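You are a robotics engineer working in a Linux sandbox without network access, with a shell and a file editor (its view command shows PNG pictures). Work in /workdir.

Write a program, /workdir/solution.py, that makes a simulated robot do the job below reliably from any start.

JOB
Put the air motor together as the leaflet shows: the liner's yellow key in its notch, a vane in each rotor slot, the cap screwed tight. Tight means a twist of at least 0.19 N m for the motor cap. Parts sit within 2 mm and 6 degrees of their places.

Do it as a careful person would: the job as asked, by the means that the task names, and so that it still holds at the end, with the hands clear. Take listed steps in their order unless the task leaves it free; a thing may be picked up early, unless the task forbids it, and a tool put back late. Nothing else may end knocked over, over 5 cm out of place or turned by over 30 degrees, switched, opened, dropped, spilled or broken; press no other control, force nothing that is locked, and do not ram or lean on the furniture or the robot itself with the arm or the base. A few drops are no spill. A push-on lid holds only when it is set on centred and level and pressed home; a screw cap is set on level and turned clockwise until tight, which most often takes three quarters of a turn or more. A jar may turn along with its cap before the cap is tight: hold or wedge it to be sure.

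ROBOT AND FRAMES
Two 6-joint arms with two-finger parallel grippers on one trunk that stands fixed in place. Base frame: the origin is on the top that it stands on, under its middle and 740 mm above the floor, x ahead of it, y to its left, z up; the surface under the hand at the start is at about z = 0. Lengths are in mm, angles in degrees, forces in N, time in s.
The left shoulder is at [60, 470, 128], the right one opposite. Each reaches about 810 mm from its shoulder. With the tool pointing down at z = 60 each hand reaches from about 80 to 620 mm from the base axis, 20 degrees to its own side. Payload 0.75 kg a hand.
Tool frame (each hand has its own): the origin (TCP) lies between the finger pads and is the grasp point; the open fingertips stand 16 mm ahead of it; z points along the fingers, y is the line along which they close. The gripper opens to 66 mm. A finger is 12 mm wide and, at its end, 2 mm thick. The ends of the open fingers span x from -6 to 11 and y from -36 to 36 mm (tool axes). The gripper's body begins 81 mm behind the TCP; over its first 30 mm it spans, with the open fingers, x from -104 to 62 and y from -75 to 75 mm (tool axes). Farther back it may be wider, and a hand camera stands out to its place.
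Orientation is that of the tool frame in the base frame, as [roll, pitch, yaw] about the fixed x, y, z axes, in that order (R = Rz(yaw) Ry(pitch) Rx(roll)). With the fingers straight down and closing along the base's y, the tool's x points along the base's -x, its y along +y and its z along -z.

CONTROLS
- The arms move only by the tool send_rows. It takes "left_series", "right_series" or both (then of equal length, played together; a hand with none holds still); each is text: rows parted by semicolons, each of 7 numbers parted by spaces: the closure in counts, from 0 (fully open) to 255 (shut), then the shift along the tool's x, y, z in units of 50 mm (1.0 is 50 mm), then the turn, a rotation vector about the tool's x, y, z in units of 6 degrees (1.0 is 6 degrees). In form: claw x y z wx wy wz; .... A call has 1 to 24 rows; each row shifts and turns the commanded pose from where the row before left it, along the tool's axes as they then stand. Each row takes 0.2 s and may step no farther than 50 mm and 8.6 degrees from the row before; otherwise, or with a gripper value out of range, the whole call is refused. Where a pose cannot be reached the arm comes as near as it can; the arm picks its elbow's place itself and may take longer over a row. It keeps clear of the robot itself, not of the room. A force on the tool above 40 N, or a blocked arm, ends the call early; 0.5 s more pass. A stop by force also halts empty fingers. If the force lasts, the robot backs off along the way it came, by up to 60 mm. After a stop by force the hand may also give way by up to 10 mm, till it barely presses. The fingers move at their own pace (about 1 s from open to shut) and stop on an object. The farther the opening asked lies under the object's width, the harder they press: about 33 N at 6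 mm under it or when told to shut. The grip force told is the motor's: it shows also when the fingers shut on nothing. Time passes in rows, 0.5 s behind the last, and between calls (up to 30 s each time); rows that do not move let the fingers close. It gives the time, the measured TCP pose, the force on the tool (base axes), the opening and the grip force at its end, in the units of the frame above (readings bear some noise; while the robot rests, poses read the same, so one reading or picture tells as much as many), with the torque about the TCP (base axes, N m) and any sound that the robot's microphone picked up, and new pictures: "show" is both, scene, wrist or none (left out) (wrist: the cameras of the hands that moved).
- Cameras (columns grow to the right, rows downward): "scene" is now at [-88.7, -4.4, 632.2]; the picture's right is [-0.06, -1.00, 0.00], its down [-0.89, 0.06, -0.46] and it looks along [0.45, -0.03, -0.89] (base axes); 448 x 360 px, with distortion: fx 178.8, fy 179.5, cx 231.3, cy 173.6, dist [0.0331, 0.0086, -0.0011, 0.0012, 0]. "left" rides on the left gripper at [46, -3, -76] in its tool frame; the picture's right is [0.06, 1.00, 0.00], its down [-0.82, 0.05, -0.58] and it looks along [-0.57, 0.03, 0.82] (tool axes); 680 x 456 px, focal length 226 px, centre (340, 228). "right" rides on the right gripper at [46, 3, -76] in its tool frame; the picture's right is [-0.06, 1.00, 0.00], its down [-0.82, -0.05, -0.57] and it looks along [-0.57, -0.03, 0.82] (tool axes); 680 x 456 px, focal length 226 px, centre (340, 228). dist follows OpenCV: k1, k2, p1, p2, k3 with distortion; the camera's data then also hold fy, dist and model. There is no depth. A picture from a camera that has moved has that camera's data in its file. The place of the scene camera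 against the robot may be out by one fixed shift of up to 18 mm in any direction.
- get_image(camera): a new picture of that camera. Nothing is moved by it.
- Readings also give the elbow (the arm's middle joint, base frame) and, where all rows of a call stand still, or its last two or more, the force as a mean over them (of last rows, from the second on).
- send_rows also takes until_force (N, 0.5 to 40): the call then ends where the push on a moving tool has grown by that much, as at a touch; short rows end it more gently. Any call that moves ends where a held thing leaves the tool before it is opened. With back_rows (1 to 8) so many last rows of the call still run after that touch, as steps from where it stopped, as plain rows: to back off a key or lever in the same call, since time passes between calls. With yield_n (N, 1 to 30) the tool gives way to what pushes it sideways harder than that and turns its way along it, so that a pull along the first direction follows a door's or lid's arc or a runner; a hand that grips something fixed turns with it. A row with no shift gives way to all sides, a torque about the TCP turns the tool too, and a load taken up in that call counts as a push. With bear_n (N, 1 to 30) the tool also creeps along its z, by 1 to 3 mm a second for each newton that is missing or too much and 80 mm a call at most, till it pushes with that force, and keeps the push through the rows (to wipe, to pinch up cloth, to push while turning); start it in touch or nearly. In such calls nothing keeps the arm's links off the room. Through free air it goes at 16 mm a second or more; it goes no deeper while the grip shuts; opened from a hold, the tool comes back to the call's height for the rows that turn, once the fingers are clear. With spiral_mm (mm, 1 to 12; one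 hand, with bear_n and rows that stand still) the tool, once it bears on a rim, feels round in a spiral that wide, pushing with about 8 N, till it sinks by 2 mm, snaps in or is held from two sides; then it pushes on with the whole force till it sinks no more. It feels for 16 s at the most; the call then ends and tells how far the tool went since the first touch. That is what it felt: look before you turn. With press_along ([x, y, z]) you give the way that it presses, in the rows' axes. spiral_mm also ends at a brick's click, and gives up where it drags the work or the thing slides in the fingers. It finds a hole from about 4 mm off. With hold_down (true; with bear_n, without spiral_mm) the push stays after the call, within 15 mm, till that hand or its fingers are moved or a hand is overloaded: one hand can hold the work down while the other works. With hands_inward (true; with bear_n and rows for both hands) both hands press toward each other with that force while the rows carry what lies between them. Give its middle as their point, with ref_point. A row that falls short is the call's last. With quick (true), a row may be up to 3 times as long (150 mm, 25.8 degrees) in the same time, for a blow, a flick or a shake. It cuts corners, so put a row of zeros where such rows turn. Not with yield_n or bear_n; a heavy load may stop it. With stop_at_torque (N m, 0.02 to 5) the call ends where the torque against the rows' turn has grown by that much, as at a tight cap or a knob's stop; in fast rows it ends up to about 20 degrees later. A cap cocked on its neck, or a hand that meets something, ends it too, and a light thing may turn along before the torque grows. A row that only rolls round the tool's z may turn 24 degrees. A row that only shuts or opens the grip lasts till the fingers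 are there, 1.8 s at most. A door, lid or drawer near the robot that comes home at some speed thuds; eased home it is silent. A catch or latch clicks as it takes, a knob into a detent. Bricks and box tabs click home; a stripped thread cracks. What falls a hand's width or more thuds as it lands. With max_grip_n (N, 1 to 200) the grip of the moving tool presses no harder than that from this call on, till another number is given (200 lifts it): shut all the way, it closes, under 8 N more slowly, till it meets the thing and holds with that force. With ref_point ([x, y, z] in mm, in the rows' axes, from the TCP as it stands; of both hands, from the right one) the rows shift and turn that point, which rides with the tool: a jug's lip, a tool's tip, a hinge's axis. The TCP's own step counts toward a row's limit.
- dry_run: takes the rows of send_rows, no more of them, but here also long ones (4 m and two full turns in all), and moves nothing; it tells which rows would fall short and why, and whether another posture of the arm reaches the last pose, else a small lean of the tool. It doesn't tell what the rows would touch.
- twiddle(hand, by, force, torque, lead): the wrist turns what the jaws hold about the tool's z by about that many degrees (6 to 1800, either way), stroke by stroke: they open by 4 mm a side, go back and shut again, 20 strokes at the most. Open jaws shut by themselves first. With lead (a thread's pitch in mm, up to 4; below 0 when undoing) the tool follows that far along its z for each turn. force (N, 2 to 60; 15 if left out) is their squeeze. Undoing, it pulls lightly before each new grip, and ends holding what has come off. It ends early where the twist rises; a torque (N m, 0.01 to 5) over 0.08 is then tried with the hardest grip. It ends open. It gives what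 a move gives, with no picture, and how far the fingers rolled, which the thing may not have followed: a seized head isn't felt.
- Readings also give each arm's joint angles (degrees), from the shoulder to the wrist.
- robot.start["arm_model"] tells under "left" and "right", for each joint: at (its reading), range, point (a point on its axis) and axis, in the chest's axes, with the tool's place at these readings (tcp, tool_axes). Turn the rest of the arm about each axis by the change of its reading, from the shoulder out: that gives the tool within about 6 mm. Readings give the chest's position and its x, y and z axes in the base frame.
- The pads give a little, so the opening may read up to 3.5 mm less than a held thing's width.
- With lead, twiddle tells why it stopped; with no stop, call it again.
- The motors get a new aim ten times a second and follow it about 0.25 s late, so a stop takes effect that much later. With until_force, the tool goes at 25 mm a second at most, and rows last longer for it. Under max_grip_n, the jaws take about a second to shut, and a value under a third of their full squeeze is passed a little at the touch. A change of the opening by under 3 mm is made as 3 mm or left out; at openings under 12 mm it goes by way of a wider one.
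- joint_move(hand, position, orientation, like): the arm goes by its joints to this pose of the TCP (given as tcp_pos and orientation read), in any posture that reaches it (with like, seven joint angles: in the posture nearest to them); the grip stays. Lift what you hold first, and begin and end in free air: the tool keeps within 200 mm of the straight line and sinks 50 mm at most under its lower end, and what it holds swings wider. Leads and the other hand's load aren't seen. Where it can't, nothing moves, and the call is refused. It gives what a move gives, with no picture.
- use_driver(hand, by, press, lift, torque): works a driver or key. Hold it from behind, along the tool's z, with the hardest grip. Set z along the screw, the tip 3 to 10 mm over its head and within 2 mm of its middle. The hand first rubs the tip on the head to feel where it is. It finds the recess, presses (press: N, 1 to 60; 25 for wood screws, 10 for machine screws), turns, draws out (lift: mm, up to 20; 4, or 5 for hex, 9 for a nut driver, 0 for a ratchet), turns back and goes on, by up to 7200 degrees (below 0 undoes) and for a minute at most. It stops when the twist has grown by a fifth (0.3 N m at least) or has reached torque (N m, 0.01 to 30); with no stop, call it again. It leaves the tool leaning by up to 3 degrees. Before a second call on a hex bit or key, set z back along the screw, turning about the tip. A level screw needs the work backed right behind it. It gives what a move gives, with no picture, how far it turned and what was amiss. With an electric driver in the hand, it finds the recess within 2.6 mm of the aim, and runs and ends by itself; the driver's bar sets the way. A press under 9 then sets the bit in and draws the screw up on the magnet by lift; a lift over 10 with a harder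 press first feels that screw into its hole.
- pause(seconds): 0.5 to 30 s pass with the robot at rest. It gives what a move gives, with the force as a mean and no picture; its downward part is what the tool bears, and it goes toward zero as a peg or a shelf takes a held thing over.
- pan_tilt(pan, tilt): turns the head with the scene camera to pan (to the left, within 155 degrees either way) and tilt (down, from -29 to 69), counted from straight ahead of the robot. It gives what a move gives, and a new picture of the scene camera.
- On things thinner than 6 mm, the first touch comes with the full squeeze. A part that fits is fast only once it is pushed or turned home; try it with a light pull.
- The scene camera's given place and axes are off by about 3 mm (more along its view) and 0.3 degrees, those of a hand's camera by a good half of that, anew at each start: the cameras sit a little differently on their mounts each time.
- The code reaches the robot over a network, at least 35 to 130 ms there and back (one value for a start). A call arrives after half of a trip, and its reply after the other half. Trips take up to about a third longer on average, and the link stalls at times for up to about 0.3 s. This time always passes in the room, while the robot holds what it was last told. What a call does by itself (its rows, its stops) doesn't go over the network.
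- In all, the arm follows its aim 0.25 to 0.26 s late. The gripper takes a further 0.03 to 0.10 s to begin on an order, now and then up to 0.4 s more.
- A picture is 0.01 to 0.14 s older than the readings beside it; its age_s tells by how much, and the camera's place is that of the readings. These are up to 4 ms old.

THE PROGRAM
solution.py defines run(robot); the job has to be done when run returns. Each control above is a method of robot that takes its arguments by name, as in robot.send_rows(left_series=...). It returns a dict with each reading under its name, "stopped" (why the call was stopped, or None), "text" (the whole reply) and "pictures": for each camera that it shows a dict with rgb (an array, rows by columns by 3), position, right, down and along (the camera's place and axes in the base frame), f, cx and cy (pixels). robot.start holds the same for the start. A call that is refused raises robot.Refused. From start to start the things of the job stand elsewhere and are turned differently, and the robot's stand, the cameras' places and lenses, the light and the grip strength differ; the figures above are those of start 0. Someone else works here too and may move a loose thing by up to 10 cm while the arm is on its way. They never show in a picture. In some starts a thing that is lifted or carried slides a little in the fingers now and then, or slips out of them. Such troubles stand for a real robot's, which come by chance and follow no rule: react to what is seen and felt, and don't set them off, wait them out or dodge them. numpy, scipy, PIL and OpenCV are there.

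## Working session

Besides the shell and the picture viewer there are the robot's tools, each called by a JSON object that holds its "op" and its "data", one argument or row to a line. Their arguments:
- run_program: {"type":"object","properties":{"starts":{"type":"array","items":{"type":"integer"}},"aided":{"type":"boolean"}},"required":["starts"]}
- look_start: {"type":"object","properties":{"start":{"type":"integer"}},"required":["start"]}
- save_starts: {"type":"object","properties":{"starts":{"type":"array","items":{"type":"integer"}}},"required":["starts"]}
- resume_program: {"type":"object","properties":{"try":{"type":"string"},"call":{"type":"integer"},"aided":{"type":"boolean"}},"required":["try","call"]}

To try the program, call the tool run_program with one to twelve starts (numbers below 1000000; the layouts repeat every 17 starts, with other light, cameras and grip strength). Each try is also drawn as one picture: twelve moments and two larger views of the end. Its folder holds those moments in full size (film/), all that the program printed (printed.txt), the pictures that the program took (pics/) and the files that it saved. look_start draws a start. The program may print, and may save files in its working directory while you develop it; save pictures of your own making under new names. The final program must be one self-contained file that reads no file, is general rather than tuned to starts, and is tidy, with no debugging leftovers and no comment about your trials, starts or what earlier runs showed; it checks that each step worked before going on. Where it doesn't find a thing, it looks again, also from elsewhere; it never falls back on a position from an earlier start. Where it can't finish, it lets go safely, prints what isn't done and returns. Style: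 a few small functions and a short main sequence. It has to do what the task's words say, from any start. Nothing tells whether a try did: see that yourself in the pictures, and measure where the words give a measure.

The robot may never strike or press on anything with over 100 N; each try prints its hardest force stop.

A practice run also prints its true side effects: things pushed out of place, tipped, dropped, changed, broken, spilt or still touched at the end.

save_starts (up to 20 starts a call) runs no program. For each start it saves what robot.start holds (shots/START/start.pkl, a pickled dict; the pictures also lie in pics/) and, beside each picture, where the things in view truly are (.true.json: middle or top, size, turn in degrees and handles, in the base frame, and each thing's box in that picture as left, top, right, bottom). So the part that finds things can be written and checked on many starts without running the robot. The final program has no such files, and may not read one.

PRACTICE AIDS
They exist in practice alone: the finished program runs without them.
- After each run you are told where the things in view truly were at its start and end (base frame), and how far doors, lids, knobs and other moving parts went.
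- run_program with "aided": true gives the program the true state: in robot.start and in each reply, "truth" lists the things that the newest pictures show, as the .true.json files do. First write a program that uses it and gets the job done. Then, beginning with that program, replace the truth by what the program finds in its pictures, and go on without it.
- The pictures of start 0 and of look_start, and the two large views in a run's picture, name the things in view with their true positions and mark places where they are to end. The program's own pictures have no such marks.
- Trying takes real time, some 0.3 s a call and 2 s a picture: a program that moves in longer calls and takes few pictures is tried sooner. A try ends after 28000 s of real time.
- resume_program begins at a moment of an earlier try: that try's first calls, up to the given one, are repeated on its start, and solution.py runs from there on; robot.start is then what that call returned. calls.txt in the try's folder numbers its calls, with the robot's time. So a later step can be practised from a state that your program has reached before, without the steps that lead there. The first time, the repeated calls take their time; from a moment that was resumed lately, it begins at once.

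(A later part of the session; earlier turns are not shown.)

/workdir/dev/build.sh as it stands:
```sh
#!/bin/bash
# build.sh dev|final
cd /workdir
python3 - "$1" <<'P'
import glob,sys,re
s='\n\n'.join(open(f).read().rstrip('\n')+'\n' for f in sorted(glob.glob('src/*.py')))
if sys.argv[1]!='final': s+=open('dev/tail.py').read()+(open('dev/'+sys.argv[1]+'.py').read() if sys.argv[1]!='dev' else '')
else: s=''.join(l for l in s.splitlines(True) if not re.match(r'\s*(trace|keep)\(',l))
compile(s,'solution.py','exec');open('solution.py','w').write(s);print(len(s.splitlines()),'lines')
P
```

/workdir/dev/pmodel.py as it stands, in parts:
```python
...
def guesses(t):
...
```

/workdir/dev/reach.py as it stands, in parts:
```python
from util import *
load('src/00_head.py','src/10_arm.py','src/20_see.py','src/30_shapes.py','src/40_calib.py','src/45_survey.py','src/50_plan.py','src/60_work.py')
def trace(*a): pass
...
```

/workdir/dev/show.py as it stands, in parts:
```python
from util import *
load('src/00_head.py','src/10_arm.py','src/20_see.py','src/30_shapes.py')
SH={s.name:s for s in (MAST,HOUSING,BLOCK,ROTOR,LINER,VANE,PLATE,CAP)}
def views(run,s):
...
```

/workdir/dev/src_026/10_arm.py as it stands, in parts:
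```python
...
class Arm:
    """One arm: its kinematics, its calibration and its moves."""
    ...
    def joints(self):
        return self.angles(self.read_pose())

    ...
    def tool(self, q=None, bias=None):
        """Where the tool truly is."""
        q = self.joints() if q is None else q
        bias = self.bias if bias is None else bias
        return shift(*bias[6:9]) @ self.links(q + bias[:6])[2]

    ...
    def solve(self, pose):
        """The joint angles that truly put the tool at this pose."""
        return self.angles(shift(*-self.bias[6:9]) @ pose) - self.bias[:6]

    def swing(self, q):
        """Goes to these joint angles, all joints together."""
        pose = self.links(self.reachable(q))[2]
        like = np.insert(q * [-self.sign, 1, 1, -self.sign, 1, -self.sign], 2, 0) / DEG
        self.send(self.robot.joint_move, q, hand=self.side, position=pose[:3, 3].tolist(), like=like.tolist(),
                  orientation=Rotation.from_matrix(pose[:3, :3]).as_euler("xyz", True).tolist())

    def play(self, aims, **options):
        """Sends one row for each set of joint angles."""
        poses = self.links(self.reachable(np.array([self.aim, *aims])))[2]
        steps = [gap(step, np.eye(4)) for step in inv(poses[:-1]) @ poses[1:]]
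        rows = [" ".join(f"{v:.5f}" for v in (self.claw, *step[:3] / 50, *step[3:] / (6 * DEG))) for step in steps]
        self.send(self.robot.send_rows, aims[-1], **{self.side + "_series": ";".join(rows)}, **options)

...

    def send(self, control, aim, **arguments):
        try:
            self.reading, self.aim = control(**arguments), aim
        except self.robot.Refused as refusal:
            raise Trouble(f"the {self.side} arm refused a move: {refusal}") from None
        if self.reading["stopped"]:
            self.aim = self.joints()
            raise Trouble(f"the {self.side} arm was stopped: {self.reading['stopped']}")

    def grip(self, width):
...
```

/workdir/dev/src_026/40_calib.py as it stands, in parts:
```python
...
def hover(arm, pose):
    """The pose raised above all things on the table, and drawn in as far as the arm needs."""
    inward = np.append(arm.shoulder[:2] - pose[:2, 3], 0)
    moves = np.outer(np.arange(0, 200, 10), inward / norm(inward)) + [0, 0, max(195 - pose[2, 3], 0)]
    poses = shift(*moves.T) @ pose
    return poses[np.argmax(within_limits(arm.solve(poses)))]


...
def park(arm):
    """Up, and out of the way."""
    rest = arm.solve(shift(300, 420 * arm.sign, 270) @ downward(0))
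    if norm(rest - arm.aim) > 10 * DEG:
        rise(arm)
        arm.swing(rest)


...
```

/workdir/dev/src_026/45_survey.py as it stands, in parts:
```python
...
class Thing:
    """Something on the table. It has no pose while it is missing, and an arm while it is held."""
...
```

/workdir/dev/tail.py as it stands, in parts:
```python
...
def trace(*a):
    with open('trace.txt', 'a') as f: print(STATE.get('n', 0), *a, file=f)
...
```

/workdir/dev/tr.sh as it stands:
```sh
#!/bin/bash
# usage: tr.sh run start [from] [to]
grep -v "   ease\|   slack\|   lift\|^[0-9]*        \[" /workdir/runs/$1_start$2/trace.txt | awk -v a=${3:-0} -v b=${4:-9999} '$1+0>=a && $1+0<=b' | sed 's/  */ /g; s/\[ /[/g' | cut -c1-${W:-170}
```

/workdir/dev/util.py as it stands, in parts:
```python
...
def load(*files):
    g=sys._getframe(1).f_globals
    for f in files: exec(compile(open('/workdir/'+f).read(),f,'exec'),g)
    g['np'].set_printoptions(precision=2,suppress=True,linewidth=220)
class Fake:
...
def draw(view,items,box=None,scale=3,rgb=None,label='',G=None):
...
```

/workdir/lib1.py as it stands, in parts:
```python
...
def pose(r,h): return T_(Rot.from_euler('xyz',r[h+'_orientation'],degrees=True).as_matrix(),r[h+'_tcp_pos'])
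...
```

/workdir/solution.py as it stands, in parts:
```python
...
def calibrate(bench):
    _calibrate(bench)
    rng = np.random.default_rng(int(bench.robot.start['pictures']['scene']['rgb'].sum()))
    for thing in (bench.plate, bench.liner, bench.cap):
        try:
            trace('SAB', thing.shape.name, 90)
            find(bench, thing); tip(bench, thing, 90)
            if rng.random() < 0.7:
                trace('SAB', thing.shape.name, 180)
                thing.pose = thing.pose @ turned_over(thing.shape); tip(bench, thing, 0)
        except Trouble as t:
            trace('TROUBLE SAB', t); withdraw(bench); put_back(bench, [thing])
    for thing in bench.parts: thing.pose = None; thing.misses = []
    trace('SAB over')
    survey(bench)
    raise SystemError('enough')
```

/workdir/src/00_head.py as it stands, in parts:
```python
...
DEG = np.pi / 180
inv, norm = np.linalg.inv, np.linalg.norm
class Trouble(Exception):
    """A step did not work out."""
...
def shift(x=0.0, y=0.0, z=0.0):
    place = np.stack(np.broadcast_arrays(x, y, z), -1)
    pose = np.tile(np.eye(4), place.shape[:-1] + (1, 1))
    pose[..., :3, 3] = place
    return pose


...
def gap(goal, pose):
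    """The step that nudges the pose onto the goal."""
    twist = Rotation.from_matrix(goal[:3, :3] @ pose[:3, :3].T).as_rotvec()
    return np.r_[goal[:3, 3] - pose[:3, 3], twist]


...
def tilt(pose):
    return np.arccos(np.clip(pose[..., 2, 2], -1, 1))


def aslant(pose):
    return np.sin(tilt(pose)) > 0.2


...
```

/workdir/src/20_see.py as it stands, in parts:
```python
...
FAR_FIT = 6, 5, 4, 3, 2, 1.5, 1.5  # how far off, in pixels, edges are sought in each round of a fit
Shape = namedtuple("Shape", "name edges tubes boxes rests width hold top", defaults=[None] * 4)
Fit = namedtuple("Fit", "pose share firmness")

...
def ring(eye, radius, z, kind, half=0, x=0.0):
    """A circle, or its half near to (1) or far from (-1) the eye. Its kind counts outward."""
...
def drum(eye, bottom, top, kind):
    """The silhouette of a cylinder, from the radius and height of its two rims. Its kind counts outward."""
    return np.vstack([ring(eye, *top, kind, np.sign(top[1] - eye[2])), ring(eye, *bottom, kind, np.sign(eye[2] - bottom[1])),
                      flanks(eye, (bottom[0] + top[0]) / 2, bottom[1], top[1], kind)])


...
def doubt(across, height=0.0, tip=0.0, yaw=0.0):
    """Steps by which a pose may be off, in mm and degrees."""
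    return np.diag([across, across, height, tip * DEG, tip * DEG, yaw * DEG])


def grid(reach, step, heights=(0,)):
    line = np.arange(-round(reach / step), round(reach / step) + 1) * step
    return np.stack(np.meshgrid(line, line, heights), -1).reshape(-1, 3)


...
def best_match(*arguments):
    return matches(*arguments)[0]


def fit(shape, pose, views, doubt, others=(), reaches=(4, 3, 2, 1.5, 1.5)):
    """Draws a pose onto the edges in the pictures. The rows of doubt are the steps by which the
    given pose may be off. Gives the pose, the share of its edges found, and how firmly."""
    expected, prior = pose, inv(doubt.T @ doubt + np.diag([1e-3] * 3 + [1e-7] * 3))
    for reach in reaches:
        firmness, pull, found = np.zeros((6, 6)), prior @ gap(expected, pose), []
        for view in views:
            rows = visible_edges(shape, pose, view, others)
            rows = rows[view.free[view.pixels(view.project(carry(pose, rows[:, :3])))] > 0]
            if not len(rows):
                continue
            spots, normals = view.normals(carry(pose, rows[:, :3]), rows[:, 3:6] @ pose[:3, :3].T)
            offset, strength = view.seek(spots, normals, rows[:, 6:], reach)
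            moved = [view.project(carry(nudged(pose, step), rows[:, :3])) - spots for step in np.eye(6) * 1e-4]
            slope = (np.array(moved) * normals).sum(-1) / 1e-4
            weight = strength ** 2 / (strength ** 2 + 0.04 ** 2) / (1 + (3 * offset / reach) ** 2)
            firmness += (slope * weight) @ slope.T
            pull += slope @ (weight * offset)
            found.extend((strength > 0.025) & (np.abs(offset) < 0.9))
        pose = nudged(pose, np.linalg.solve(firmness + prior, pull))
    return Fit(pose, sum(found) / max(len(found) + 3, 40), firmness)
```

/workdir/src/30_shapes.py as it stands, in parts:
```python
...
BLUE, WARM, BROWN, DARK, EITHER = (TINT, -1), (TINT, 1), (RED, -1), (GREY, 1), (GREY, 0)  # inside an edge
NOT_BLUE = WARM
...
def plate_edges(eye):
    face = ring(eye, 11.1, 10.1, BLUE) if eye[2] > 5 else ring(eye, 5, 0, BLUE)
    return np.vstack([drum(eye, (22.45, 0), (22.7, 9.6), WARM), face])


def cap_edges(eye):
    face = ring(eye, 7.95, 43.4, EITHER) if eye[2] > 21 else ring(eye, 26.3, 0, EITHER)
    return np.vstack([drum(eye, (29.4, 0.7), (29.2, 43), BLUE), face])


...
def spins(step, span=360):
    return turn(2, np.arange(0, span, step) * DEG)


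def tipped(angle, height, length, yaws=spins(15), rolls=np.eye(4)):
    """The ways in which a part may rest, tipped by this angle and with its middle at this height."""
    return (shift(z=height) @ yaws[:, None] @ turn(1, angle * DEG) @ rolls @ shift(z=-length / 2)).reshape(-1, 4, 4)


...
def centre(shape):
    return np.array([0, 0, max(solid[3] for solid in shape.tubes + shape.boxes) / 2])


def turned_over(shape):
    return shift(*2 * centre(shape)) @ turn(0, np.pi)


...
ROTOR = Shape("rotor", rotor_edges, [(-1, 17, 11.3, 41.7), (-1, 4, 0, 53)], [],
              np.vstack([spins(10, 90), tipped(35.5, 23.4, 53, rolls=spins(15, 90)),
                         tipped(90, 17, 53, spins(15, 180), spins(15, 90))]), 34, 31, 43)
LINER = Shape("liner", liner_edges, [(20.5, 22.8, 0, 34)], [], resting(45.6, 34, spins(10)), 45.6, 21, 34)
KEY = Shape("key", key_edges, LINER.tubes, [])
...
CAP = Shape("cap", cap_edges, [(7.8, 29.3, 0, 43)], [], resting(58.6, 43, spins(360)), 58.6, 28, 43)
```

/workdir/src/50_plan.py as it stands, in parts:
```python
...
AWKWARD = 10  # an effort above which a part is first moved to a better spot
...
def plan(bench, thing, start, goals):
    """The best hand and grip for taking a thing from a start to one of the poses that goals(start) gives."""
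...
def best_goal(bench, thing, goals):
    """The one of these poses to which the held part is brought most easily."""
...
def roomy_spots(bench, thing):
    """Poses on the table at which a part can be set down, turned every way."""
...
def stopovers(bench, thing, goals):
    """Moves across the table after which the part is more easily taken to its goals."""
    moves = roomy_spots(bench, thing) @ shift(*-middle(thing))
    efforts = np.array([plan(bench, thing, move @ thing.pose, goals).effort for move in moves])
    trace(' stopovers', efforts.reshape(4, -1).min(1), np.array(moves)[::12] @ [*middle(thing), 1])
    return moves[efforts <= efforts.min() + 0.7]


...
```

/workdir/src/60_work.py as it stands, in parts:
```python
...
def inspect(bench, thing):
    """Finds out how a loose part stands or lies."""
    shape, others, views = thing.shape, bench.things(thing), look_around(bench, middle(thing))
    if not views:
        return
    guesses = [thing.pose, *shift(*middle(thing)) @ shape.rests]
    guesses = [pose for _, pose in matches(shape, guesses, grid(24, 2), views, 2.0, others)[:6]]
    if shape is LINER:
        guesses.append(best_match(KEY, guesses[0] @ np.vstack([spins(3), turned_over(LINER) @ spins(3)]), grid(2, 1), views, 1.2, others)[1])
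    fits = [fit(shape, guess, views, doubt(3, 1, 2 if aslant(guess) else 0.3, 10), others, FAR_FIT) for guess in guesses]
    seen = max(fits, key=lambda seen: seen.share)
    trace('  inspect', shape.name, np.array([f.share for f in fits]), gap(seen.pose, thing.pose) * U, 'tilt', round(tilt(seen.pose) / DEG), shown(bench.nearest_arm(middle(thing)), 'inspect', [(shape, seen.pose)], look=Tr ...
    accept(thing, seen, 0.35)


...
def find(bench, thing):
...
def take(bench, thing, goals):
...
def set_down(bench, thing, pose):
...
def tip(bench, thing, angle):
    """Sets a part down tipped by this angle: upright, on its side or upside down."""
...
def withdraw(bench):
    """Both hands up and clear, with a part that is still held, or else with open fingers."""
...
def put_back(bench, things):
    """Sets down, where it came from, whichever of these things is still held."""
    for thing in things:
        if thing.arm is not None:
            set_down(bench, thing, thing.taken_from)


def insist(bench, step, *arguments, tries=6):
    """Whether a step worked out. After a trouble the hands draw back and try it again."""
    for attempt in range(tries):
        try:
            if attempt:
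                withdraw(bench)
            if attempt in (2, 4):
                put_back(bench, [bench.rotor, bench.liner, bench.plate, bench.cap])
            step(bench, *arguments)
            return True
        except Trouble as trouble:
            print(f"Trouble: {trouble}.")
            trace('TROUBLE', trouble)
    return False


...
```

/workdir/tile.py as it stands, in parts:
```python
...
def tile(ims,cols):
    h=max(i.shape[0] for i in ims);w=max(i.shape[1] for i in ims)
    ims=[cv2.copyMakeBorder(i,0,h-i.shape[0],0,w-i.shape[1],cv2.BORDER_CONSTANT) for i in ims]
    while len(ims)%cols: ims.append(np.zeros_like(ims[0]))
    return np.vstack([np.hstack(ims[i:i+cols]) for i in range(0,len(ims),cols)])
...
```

View /workdir/view/a.png

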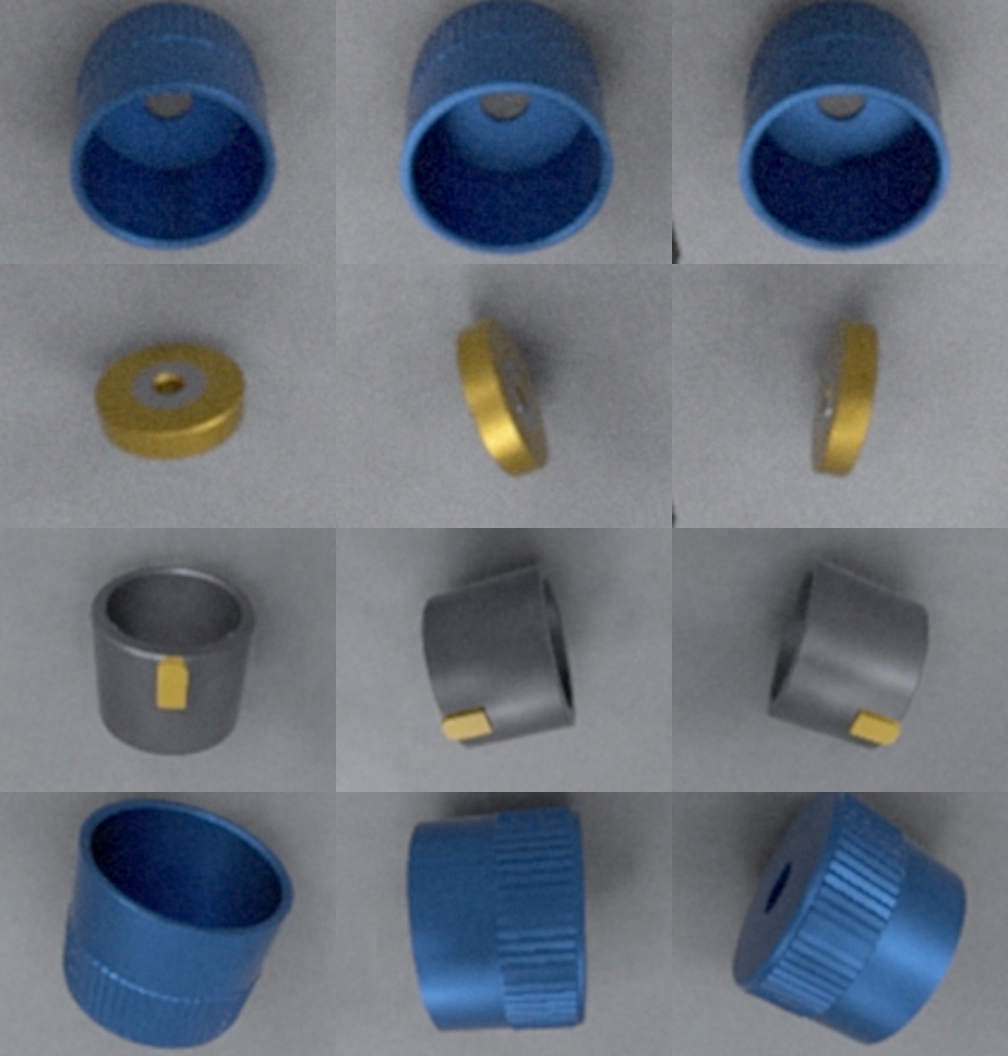

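```bash
cd /workdir; cat > dev/under.py <<'E'
from show import *
import show
def case(run,s,n):
    H,V=views(run,s);iv=[v for v in V if v.n==n and v.name=='inspect'][0]
    return iv.items[0],[v for v in V if n-16<=v.n<n and v.name=='around'][-3:],iv
if __name__=='__main__':
    (sh,p),vs,iv=case('027','116',420)
    q=p@turned_over(CAP);f=fit(CAP,q,vs,doubt(3,1,.3,10),[],FAR_FIT);print(f.share,f.pose[:3,3])
    ims=[draw(v,[(CAP,f.pose,[])],box=(140,110),scale=3) for v in vs]
    for kind in (EITHER,DARK,NOT_BLUE):
      for r in (25.7,26,26.3,26.6,27):
        for rb,zb in ((29.4,.7),(28.9,.3),(28.6,0)):
          S=CAP._replace(edges=lambda eye:np.vstack([drum(eye,(rb,zb),(29.2,43),BLUE),ring(eye,r,0,kind)]))
          print(round(fit(S,q,vs,doubt(3,1,.3,10),[],FAR_FIT).share,2),end=' ')
        print(kind,r)
    cv2.imwrite('view/a.png',tile(ims,3))
E
python3 dev/under.py
```

```text
0.6747211895910781 [ 451.72 -247.05   43.98]
0.64 0.59 0.63 (0, 0) 25.7
0.65 0.6 0.64 (0, 0) 26
0.67 0.64 0.66 (0, 0) 26.3
0.66 0.63 0.68 (0, 0) 26.6
0.71 0.69 0.7 (0, 0) 27
0.64 0.59 0.62 (0, 1) 25.7
0.65 0.59 0.64 (0, 1) 26
0.66 0.61 0.66 (0, 1) 26.3
0.66 0.62 0.67 (0, 1) 26.6
0.71 0.68 0.68 (0, 1) 27
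0.66 0.6 0.61 (1, 1) 25.7
0.66 0.6 0.61 (1, 1) 26
0.65 0.58 0.57 (1, 1) 26.3
0.67 0.6 0.6 (1, 1) 26.6
0.66 0.62 0.62 (1, 1) 27
```

View /workdir/view/a.png

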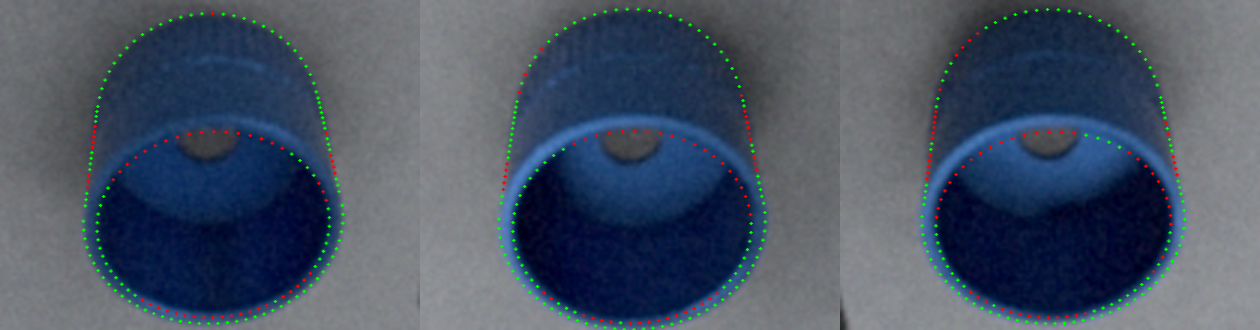

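```bash
cd /workdir; cat > dev/under2.py <<'E'
from under import *
cases=[(*case('027','116',420),180),(*case('027','112',498),0),(*case('027','112',566),0),(*case('027','116',345),0),(*case('027','112',639),0),(*case('027','116',276),0)]
for r,z in ((26,0),(26,1),(26,2),(26.4,1),(26.4,2),(25.6,1),(25.6,2),(27,0),(27,1)):
    S=CAP._replace(edges=lambda eye:np.vstack([drum(eye,(29.4,.7),(29.2,43),BLUE),ring(eye,7.95,43.4,EITHER) if eye[2]>21 else ring(eye,r,z,DARK,-1)]))
    print(r,z,[(round(fit(S,p,vs,doubt(3,1,2 if aslant(p) else .3,10),[],FAR_FIT).share,2),round(fit(S,p@turned_over(CAP),vs,doubt(3,1,2 if aslant(p) else .3,10),[],FAR_FIT).share,2)) for (sh,p),vs,iv,_ in cases])
for s,n in (('111',126),('112',126),('116',131),('112',273),('112',343)):
    (sh,p),vs,iv=case('027',s,n)
    print(sh.name,[round(fit(sh,q,vs,doubt(3,1,2,10),[],FAR_FIT).share,2) for q in (p,p@turned_over(sh))],p[:3,2])
E
python3 dev/under2.py | sed 's/np.float64//g'
```

```text
26 0 [((0.69), (0.73)), ((0.8), (0.71)), ((0.83), (0.67)), ((0.79), (0.71)), ((0.93), (0.68)), ((0.79), (0.61))]
26 1 [((0.69), (0.77)), ((0.88), (0.75)), ((0.89), (0.74)), ((0.84), (0.77)), ((0.93), (0.69)), ((0.79), (0.62))]
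26 2 [((0.69), (0.83)), ((0.88), (0.75)), ((0.89), (0.74)), ((0.84), (0.77)), ((0.93), (0.92)), ((0.79), (0.82))]
26.4 1 [((0.69), (0.8)), ((0.87), (0.75)), ((0.89), (0.74)), ((0.84), (0.77)), ((0.93), (0.69)), ((0.79), (0.61))]
26.4 2 [((0.69), (0.83)), ((0.88), (0.75)), ((0.89), (0.74)), ((0.84), (0.77)), ((0.93), (0.92)), ((0.79), (0.82))]
25.6 1 [((0.69), (0.75)), ((0.86), (0.75)), ((0.89), (0.74)), ((0.84), (0.77)), ((0.93), (0.69)), ((0.79), (0.61))]
25.6 2 [((0.69), (0.83)), ((0.88), (0.75)), ((0.89), (0.74)), ((0.84), (0.77)), ((0.93), (0.92)), ((0.79), (0.82))]
27 0 [((0.69), (0.72)), ((0.79), (0.71)), ((0.87), (0.68)), ((0.79), (0.74)), ((0.93), (0.68)), ((0.79), (0.57))]
27 1 [((0.69), (0.75)), ((0.86), (0.75)), ((0.89), (0.74)), ((0.84), (0.77)), ((0.93), (0.68)), ((0.79), (0.61))]
end plate [(0.74), (0.73)] [-0.87 -0.5  -0.  ]
end plate [(0.78), (0.73)] [-0.87 -0.5  -0.  ]
end plate [(0.7), (0.63)] [-0.86 -0.5  -0.01]
liner [(0.68), (0.43)] [ 0.86 -0.51  0.04]
liner [(0.82), (0.55)] [ 0.51 -0.86  0.01]
```

```bash
cd /workdir; cat > dev/refuse.py <<'E'
from show import *
load('src/40_calib.py')
for run,s,n in (('026','103',160),('025','16',169)):
    start,log,H,cal=pickle.load(open(f'runs/{run}_start{s}/log.pkl','rb'))
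    E=[e for e in log if e[1]=='held'];a=[e for e in E if e[5]<n][-1];b=[e for e in E if e[5]>n][0]
    A=Arm(Fake(start),a[0]);A.bias=cal[a[0]=='right'][0];qs=[]
    for e in (a,b): A.reading=A.reading|e[2];qs.append(A.solve(hover(A,A.tool())))
    way=np.linspace(*qs,12);P=A.tool(way)[:,:3,3];d=(P[-1]-P[0])/norm(P[-1]-P[0])
    print(np.array(qs)/DEG,'\n',P[:,2].round(),norm(np.cross(P-P[0],d),axis=1).max())
E
python3 dev/refuse.py
```

```text
[[-69.16  45.    25.94   0.94  99.18 154.62]
 [-52.12  28.5   55.24 -11.87  96.37 -89.17]] 
 [195. 195. 195. 195. 195. 196. 196. 195. 195. 195. 195. 195.] 8.966487920428573
[[-84.78  42.1   41.92  -2.68  48.32   2.47]
 [-80.    28.86  65.43  38.04  53.86 120.  ]] 
 [195. 192. 189. 187. 185. 185. 185. 185. 187. 189. 192. 195.] 12.016458724408816
```

```bash
cd /workdir; cat > dev/jm.py <<'E'

def run(robot):
    A = Arm(robot, "left"); B = Arm(robot, "right"); park(A); park(B)
    def go(q):
        try: A.swing(np.array(q) * DEG); return 'ok'
        except Trouble as t: return 'REFUSED'
    for a, b in [([-69, 45, 26, 1, 99, 154], [-52, 28.5, 55, -12, 96, -89]), ([-69, 45, 26, 1, 99, 154], [-52, 28.5, 55, -12, 96, -20]),
                 ([-69, 45, 26, 1, 99, 154], [-52, 28.5, 55, -12, 96, 32]), ([-60, 37, 40, -6, 97, 32], [-52, 28.5, 55, -12, 96, -89]),
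                 ([-52, 28.5, 55, -12, 96, 154], [-52, 28.5, 55, -12, 96, -89]), ([-30, 8, 80, 0, 80, 154], [-30, 8, 80, 0, 80, -150]),
                 ([-30, 8, 80, 0, 80, 100], [-30, 8, 80, 0, 80, -100]), ([-62, 8, 113, -40, 77, 140], [-30, 8, 100, 20, 100, 0]),
                 ([-62, 8, 113, -40, 77, 140], [-30, 8, 100, 40, 70, -60]), ([-85, 42, 42, -3, 48, 2], [-80, 29, 65, 38, 54, 120])]:
        park(A); r = go(a); t = A.reading['clock']
        print(a, r, b, go(b), round(A.reading['clock'] - t, 1), (A.joints() / DEG).round())
E
dev/build.sh jm
```

```text
1409 lines
```

{"op": "run_program", "data": {
  "starts": [103],
  "aided": true
}}

```text
start 103: the program ran to its end; ended at 78 s after 33 calls; force stops 0; side effects: none; picture: runs/028_start103/film.png
truly, at the start (base frame, mm): slotted rotor middle [151.0, 203.0, 27.0], turned -105.0 degrees; rotor vane middle [255.0, 269.0, 21.0], turned 11.0 degrees; rotor vane middle [261.0, 234.0, 21.0], turned 11.0 degrees; rotor vane middle [268.0, 199.0, 21.0], turned 11.0 degrees; rotor vane middle [275.0, 163.0, 21.0], turned 11.0 degrees; cylinder liner middle [277.0, -75.0, 17.0], turned 13.0 degrees; brass end plate middle [327.0, -176.0, 5.0], turned 75.0 degrees; motor cap middle [426.0, -55.0, 22.0], turned 71.0 degrees; vane block middle [258.0, 250.0, 8.0], turned -79.0 degrees; leaflet middle [654.0, 153.0, 133.0], turned -90.0 degrees
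truly, at the end (base frame, mm): slotted rotor middle [151.0, 203.0, 27.0], turned -105.0 degrees; rotor vane middle [255.0, 269.0, 21.0], turned 11.0 degrees; rotor vane middle [261.0, 234.0, 21.0], turned 11.0 degrees; rotor vane middle [268.0, 199.0, 21.0], turned 11.0 degrees; rotor vane middle [275.0, 163.0, 21.0], turned 11.0 degrees; cylinder liner middle [277.0, -75.0, 17.0], turned 13.0 degrees; brass end plate middle [327.0, -176.0, 5.0], turned 75.0 degrees; motor cap middle [426.0, -55.0, 22.0], turned 71.0 degrees; vane block middle [258.0, 250.0, 8.0], turned -79.0 degrees
[-69, 45, 26, 1, 99, 154] ok [-52, 28.5, 55, -12, 96, -89] ok 3.8 [-52.  31.  55. -12.  96. -89.]
[-69, 45, 26, 1, 99, 154] ok [-52, 28.5, 55, -12, 96, -20] ok 2.9 [-52.  31.  55. -12.  96. -20.]
[-69, 45, 26, 1, 99, 154] ok [-52, 28.5, 55, -12, 96, 32] ok 2.3 [-52.  31.  55. -12.  96.  32.]
[-60, 37, 40, -6, 97, 32] ok [-52, 28.5, 55, -12, 96, -89] ok 2.3 [-52.  31.  55. -12.  96. -89.]
[-52, 28.5, 55, -12, 96, 154] ok [-52, 28.5, 55, -12, 96, -89] ok 3.8 [-52.  29.  55. -12.  96. -89.]
[-30, 8, 80, 0, 80, 154] ok [-30, 8, 80, 0, 80, -150] ok 4.6 [ -30.    8.   81.   -0.   80. -150.]
[-30, 8, 80, 0, 80, 100] ok [-30, 8, 80, 0, 80, -100] ok 3.3 [ -30.    8.   81.    0.   80. -100.]
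[-62, 8, 113, -40, 77, 140] ok [-30, 8, 100, 20, 100, 0] ok 2.5 [-30.   8. 101.  20. 100.   0.]
[-62, 8, 113, -40, 77, 140] ok [-30, 8, 100, 40, 70, -60] ok 3.2 [-30.   8. 101.  40.  70. -60.]
[-85, 42, 42, -3, 48, 2] ok [-80, 29, 65, 38, 54, 120] ok 2.2 [-80.  32.  65.  38.  54. 119.]
```

```bash
cd /workdir; sed -n '155,166p' runs/026_start103/calls.txt; dev/tr.sh 026 103 130 175 | cut -c1-170; cat > dev/jm.py <<'E'

def run(robot):
    A = Arm.__new__(Arm); A.robot, A.side, A.reading, A.sign = robot, 'left', robot.start, 1
    A.shoulder = np.array([60, 469.9, 128.]); A.bias = np.zeros(12); A.claw = 255; A.aim = A.joints()
    print(A.aim / DEG, A.reading['left_tcp_pos'], A.reading['left_joint angles'], A.reading['right_tcp_pos'])
    def go(q):
        try: A.swing(np.array(q) * DEG); return 'ok'
        except Trouble as t: return str(t)
    for b in ([-52, 28.5, 55, -12, 96, -89], [-52, 28.5, 55, -12, 96, -20], [-52, 28.5, 55, -12, 96, 40], [-52, 28.5, 55, -12, 96, 100]):
        r = go(b); print(b, r)
        if r == 'ok': break
E
dev/build.sh jm
```

```text
155 203.8 s send_rows
156 204.6 s send_rows
157 206.5 s send_rows
158 207.3 s send_rows
159 209.2 s send_rows
160 212.1 s joint_move
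161 213.8 s joint_move
162 214.6 s joint_move
163 215.3 s send_rows
164 216.3 s joint_move
165 217.5 s send_rows
166 218.2 s send_rows
135 sight liner 0.9 [-1.31 -0.26 0.26 0.01 0. 0.32] T[277, -75, 17] y13 t0
135 plan liner 1.55 left lean -10 q [-69.28 44.31 58.23 1.26 66.78 152.53]
142 sight liner 0.73 [-0.71 0.01 -0.05 0.08 0.05 -1.52] T[277, -75, 17] y13 t0
148 grip 45.4 20.1 [1.59 0.56 -1.26 0.83 0.36 1.73]
158 held liner 0.65 [0.19 0.23 0.28 -0.08 0.29 0.4 ] w 45.4 T[278, -76, 47] y13 t0
160 TROUBLE the left arm refused a move: it found no way there; nothing moved
164 held liner 0.81 [-0.85 -0. -0.06 -0.07 -0.61 -0.89] w 45.4 T[328, 56, 171] y-88 t2
164 housing 0.59 [-0.6 0.11 0.01 -0. 0. -0.05]
164 rotor 0.49 [-0.28 -0.15 0.04 0. 0.01 -0.21]
172 held liner 0.83 [-0.19 0.05 0.19 -0.09 -0.16 -0.36] w 45.4 T[343, 50, 116] y-89 t1
172 gate [-0.14 -0.02 0.26 -1.09 -0.36 -0.12] q [-51. 31.73 61.83 -12.25 86.56 -85.34]
1407 lines
```

{"op": "resume_program", "data": {
  "try": "026_start103",
  "call": 159,
  "aided": true
}}

```text
start 103: the program ran to its end; ended at 211 s after 4 calls; force stops 0; side effects: motor liner is still touched; picture: runs/029_start103/film.png
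truly, at the start (base frame, mm): slotted rotor middle [151.0, 203.0, 27.0], turned -105.0 degrees; rotor vane middle [255.0, 269.0, 21.0], turned 11.0 degrees; rotor vane middle [261.0, 234.0, 21.0], turned 11.0 degrees; rotor vane middle [268.0, 199.0, 21.0], turned 11.0 degrees; rotor vane middle [275.0, 163.0, 21.0], turned 11.0 degrees; cylinder liner middle [277.0, -75.0, 17.0], turned 13.0 degrees; brass end plate middle [327.0, -176.0, 5.0], turned 75.0 degrees; motor cap middle [426.0, -55.0, 22.0], turned 71.0 degrees; vane block middle [258.0, 250.0, 8.0], turned -79.0 degrees; leaflet middle [654.0, 153.0, 133.0], turned -90.0 degrees
truly, at the end (base frame, mm): slotted rotor middle [345.0, 50.0, 79.0], turned -94.0 degrees; rotor vane middle [255.0, 269.0, 21.0], turned 11.0 degrees; rotor vane middle [261.0, 234.0, 21.0], turned 11.0 degrees; rotor vane middle [268.0, 199.0, 21.0], turned 11.0 degrees; rotor vane middle [275.0, 163.0, 21.0], turned 11.0 degrees; cylinder liner middle [337.0, 54.0, 155.0], turned 84.0 degrees; brass end plate middle [327.0, -176.0, 5.0], turned 75.0 degrees; motor cap middle [426.0, -55.0, 22.0], turned 71.0 degrees; vane block middle [258.0, 250.0, 8.0], turned -79.0 degrees; leaflet middle [654.0, 153.0, 133.0], turned -90.0 degrees
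[-69.15  46.98  24.54   1.    95.83 154.25] [272.6, -78.6, 189.3] [69.1, 47.0, 0.0, 24.4, -1.0, 95.9, -154.2] [304.4, -417.0, 264.7]
[-52, 28.5, 55, -12, 96, -89] the left arm refused a move: it found no way there; nothing moved
[-52, 28.5, 55, -12, 96, -20] the left arm refused a move: it found no way there; nothing moved
[-52, 28.5, 55, -12, 96, 40] the left arm refused a move: it found no way there; nothing moved
[-52, 28.5, 55, -12, 96, 100] ok
```

```bash
cd /workdir; cat > dev/jm.py <<'E'

def run(robot):
    A = Arm.__new__(Arm); A.robot, A.side, A.reading, A.sign = robot, 'left', robot.start, 1
    A.shoulder = np.array([60, 469.9, 128.]); A.bias = np.zeros(12); A.claw = 255; A.aim = A.joints()
    def go(q, d=0):
        try: A.swing(q); print(' ' * d, 'ok', q / DEG, A.reading['left_tcp_pos'])
        except Trouble as t:
            print(' ' * d, 'refused', q / DEG)
            if d < 4: go((A.aim + q) / 2, d + 1); go(q, d + 1)
    go(np.array([-52, 28.5, 55, -12, 96, -89]) * DEG)
    go(np.array([-52, 28.5, 55, -12, 96, 150]) * DEG)
    go(np.array([-69, 45, 26, 1, 99, 154]) * DEG)
    go(np.array([-52, 28.5, 55, -12, 96, -89]) * DEG)
E
dev/build.sh jm
```

```text
1409 lines
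```

{"op": "resume_program", "data": {
  "try": "026_start103",
  "call": 159,
  "aided": true
}}

```text
start 103: the program ran to its end; ended at 225 s after 12 calls; force stops 0; side effects: motor liner is still touched; picture: runs/030_start103/film.png
truly, at the start (base frame, mm): slotted rotor middle [151.0, 203.0, 27.0], turned -105.0 degrees; rotor vane middle [255.0, 269.0, 21.0], turned 11.0 degrees; rotor vane middle [261.0, 234.0, 21.0], turned 11.0 degrees; rotor vane middle [268.0, 199.0, 21.0], turned 11.0 degrees; rotor vane middle [275.0, 163.0, 21.0], turned 11.0 degrees; cylinder liner middle [277.0, -75.0, 17.0], turned 13.0 degrees; brass end plate middle [327.0, -176.0, 5.0], turned 75.0 degrees; motor cap middle [426.0, -55.0, 22.0], turned 71.0 degrees; vane block middle [258.0, 250.0, 8.0], turned -79.0 degrees; leaflet middle [654.0, 153.0, 133.0], turned -90.0 degrees
truly, at the end (base frame, mm): slotted rotor middle [345.0, 50.0, 79.0], turned -94.0 degrees; cylinder liner middle [329.0, 53.0, 155.0], turned -89.0 degrees; brass end plate middle [327.0, -176.0, 5.0], turned 75.0 degrees; motor cap middle [426.0, -55.0, 22.0], turned 71.0 degrees; vane block middle [258.0, 250.0, 8.0], turned -79.0 degrees; leaflet middle [654.0, 153.0, 133.0], turned -90.0 degrees
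 refused [-52.   28.5  55.  -12.   96.  -89. ]
  refused [-60.58  37.74  39.77  -5.5   95.91  32.62]
   ok [-64.86  42.36  32.15  -2.25  95.87  93.43] [295.1, -51.0, 164.1]
   ok [-60.58  37.74  39.77  -5.5   95.91  32.62] [311.7, -17.9, 166.5]
  ok [-52.   28.5  55.  -12.   96.  -89. ] [333.1, 52.4, 176.5]
 ok [-52.   28.5  55.  -12.   96.  150. ] [331.0, 55.1, 193.8]
 ok [-69.  45.  26.   1.  99. 154.] [268.6, -62.8, 188.6]
 refused [-52.   28.5  55.  -12.   96.  -89. ]
  refused [-60.5   36.75  40.5   -5.5   97.5   32.5 ]
   ok [-64.75  40.88  33.25  -2.25  98.25  93.25] [290.4, -39.0, 169.4]
   ok [-60.5   36.75  40.5   -5.5   97.5   32.5 ] [309.1, -10.2, 171.4]
  ok [-52.   28.5  55.  -12.   96.  -89. ] [333.0, 52.5, 176.9]
```

```bash
cd /workdir; python3 - <<'E'
def sub(f,a,b):
    s=open(f).read(); assert s.count(a)==1,(f,a,s.count(a)); open(f,'w').write(s.replace(a,b))
sub('src/10_arm.py','''        """Goes to these joint angles, all joints together."""''','''        """Goes to these joint angles, all joints together; in two halves if that is refused."""''')
sub('src/10_arm.py','''        self.send(self.robot.joint_move, q, hand=self.side, position=pose[:3, 3].tolist(), like=like.tolist(),
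                  orientation=Rotation.from_matrix(pose[:3, :3]).as_euler("xyz", True).tolist())
''','''        try:
            self.note(q, self.robot.joint_move(hand=self.side, position=pose[:3, 3].tolist(), like=like.tolist(),
                                               orientation=Rotation.from_matrix(pose[:3, :3]).as_euler("xyz", True).tolist()))
        except self.robot.Refused:
            trace('REFUSED', self.aim / DEG, q / DEG)
            if norm(q - self.aim) < 30 * DEG:
                raise
            self.swing((self.aim + q) / 2)
            self.swing(q)
''')
sub('src/10_arm.py','''        self.send(self.robot.send_rows, aims[-1], **{self.side + "_series": ";".join(rows)}, **options)''','''        self.note(aims[-1], self.robot.send_rows(**{self.side + "_series": ";".join(rows)}, **options))''')
sub('src/10_arm.py','''    def send(self, control, aim, **arguments):
        try:
            self.reading, self.aim = control(**arguments), aim
        except self.robot.Refused as refusal:
            raise Trouble(f"the {self.side} arm refused a move: {refusal}") from None
        if self.reading["stopped"]:
            self.aim = self.joints()
            raise Trouble(f"the {self.side} arm was stopped: {self.reading['stopped']}")
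''','''    def note(self, aim, reading):
        self.aim, self.reading = aim, reading
        if reading["stopped"]:
            self.aim = self.joints()
            raise Trouble(f"the {self.side} arm was {reading['stopped']}")
''')
sub('src/60_work.py',"        except Trouble as trouble:\n","        except (Trouble, bench.robot.Refused) as trouble:\n")
sub('src/30_shapes.py','''    face = ring(eye, 11.1, 10.1, BLUE) if eye[2] > 5 else ring(eye, 5, 0, BLUE)
    return np.vstack([drum(eye, (22.45, 0), (22.7, 9.6), WARM), face])''','''    return np.vstack([drum(eye, (22.45, 0), (22.7, 9.6), WARM), ring(eye, 11.1, 10.1, BLUE)])''')
sub('src/30_shapes.py','''    face = ring(eye, 7.95, 43.4, EITHER) if eye[2] > 21 else ring(eye, 26.3, 0, EITHER)
    return np.vstack([drum(eye, (29.4, 0.7), (29.2, 43), BLUE), face])''','''    return np.vstack([drum(eye, (29.4, 0.7), (29.2, 43), BLUE), ring(eye, 7.95, 43.4, EITHER)])''')
sub('src/20_see.py','"pose share firmness"','"pose share proof firmness"')
sub('src/20_see.py',"sum(found) / max(len(found) + 3, 40), firmness)","sum(found) / max(len(found) + 3, 40), 2 * sum(found) - len(found), firmness)")
sub('src/20_see.py',"Gives the pose, the share of its edges found, and how firmly.","Gives the pose, the share of its edge points found, how many more were\n    found than missed, and how firmly they fix the pose.")
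sub('src/60_work.py','''    if shape is LINER:
        guesses.append(best_match(KEY, guesses[0] @ np.vstack([spins(3), turned_over(LINER) @ spins(3)]), grid(2, 1), views, 1.2, others)[1])
''','''    guesses.append(guesses[0] @ turned_over(shape))
    if shape is LINER:
        guesses += [best_match(KEY, guess @ spins(3), grid(2, 1), views, 1.2, others)[1] for guess in guesses[::6]]
''')
sub('src/60_work.py',"key=lambda seen: seen.share)","key=lambda seen: seen.proof)")
sub('src/60_work.py',"np.array([f.share for f in fits]),","np.array([f.share for f in fits]), [int(f.proof) for f in fits],")
E
cat > dev/insp.py <<'E'
# re-run all logged inspections offline with the present models
from show import *
load('src/40_calib.py','src/45_survey.py','src/50_plan.py','src/60_work.py')
from multiprocessing import Pool
U=1;trace=lambda *a:None;shown=lambda *a,**k:''
KEYS={'rotor':'slotted','liner':'liner','end plate':'plate','cap':'cap'}
def one(d):
    run,s=d.split('/')[-1].split('_start');H,V=views(run,s);out=[]
    for i,v in enumerate(V):
        if v.name!='inspect': continue
        vs=[w for w in V[max(0,i-3):i] if w.name=='around'];sh,p=v.items[0]
        tr=[t for w in vs for t in w.truth if KEYS[sh.name] in t['name']]
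        if not tr: continue
        t=Thing(sh,shift(3,-2)@p@turned_over(sh))
        class B:
            things=lambda *a:[Thing(*x) for x in v.things if x[0] is not sh]
            nearest_arm=lambda *a:0
        global look_around,trace
        look_around=lambda *a:vs;got=[];trace=lambda *a:got.append(a)
        try: inspect(B,t)
        except Trouble: out.append(f'{run}/{s} {v.n} {sh.name} LOST');continue
        ti=tilt(t.pose)/DEG;tt=tr[0]['tilt'];pr=np.array(got[0][3]);ok=abs(ti-tt)<8 or (sh is ROTOR and abs(180-ti-tt)<8)
        g=gap(t.pose,p);same=norm(g[:3])<1.5 and (norm((t.pose-p)[:3,2])<.07) and (sh is not LINER or norm(g[3:])<.06)
        if not ok or not same or tt>10 or '-v' in sys.argv: out.append(f'{run}/{s} {v.n} {sh.name} tilt {ti:.0f} true {tt} {"" if ok else "WRONG"} {"" if same else "differs"} {pr} {g[:3].round(1)} {(g[3:]/DEG).round()}')
    return out,sum(v.name=='inspect' for v in V)
if __name__=='__main__':
    D=sorted(d for r in sys.argv[1:] for d in glob.glob(f'/workdir/runs/{r}_start*'));n=0
    for o,k in Pool(2).imap(one,D): n+=k;o and print(*o,sep='\n')
    print(n,'inspections')
E
time python3 dev/insp.py 025 026 027
```

```text
025/0 63 rotor tilt 180 true 0  differs [ 391  381  383 -350 -347 -381  389] [-0.3 -0.2 53. ] [-152.  -97.   -1.]
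025/0 504 cap LOST
025/16 63 rotor tilt 90 true 90   [ 428  438  423  -56 -309  -85  426] [-0. -0.  0.] [-0.  0.  0.]
025/16 135 rotor tilt 90 true 90  differs [322 316 157 241 273 -62 320] [-3.5 52.9  0.2] [173.  12. -48.]
026/104 63 rotor tilt 180 true 0  differs [ 375  371 -271 -221  369 -311  373] [-0.1 -0.  53. ] [136. 118.   0.]
026/110 63 rotor tilt 180 true 0  differs [ 517  509  513 -313  500 -344  509] [-0.1 -0.1 53. ] [-179.  -17.   -1.]
027/111 126 end plate tilt 90 true 90   [199 170 170 168 195 197 170] [ 0.  0. -0.] [ 0. -0. -0.]
027/112 126 end plate tilt 90 true 90   [221 171 171 221 220 129 171] [ 0. -0. -0.] [ 0. -0. -0.]
027/112 273 liner tilt 88 true 90   [ 193  157  133 -108 -241 -217  -96  208  -86] [0.1 0.1 0. ] [ 0. -0. -0.]
027/112 343 liner tilt 90 true 90   [ 357  216  -68 -269   40   58   44  371   27] [0. 0. 0.] [ 0. -0. -0.]
027/112 498 cap tilt 90 true 90   [275 171 169 167 217 163 171] [ 0.   0.1 -0.3] [-0. -0. -0.]
027/112 566 cap tilt 89 true 90   [260 194 196 258 196 249 194] [ 0.2  0.4 -0.5] [-1. -0. -1.]
027/116 131 end plate tilt 90 true 90   [179 112 108 173 178  28 108] [ 0.  0. -0.] [ 0. -0. -0.]
027/116 345 cap tilt 90 true 90   [249 199 193 245 171 226 199] [-0.1  0.1 -0.3] [130.  74.  -0.]
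027/116 420 cap tilt 180 true 180  differs [ 226  224  163 -225 -233 -211  163] [-0.   0.  43.4] [180.  -0.   0.]
90 inspections
real	2m8.008s
user	4m1.713s
sys	0m1.579s
```

```bash
cd /workdir; cat > dev/sab.py <<'E'

_calibrate = calibrate
def calibrate(bench):
    _calibrate(bench)
    rng = np.random.default_rng(int(bench.robot.start['pictures']['scene']['rgb'].sum()))
    for thing in (bench.plate, bench.liner, bench.cap):
        try:
            trace('SAB', thing.shape.name, 90)
            find(bench, thing); tip(bench, thing, 90)
            if rng.random() < 0.65 and aslant(thing.pose):
                trace('SAB', thing.shape.name, 180)
                flip = turned_over(thing.shape); length = 2 * centre(thing.shape)[2]
                rests = tipped(0, length / 2, length, roomy_spots(bench, thing), spins(15))
                thing.pose = thing.pose @ flip
                if plan(bench, thing, thing.pose, lambda _: rests).effort > AWKWARD:
                    moves = stopovers(bench, thing, lambda _: rests)
                    take(bench, thing, lambda pose: moves @ pose)
                    set_down(bench, thing, best_goal(bench, thing, moves @ thing.taken_from))
                    inspect(bench, thing); thing.pose = thing.pose @ flip
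                tip(bench, thing, 0)
        except Trouble as t:
            trace('TROUBLE SAB', t); withdraw(bench); put_back(bench, [thing])
    for thing in bench.parts: thing.pose = None; thing.misses = []
    trace('SAB over')
E
dev/build.sh sab
```

```text
1424 lines
```

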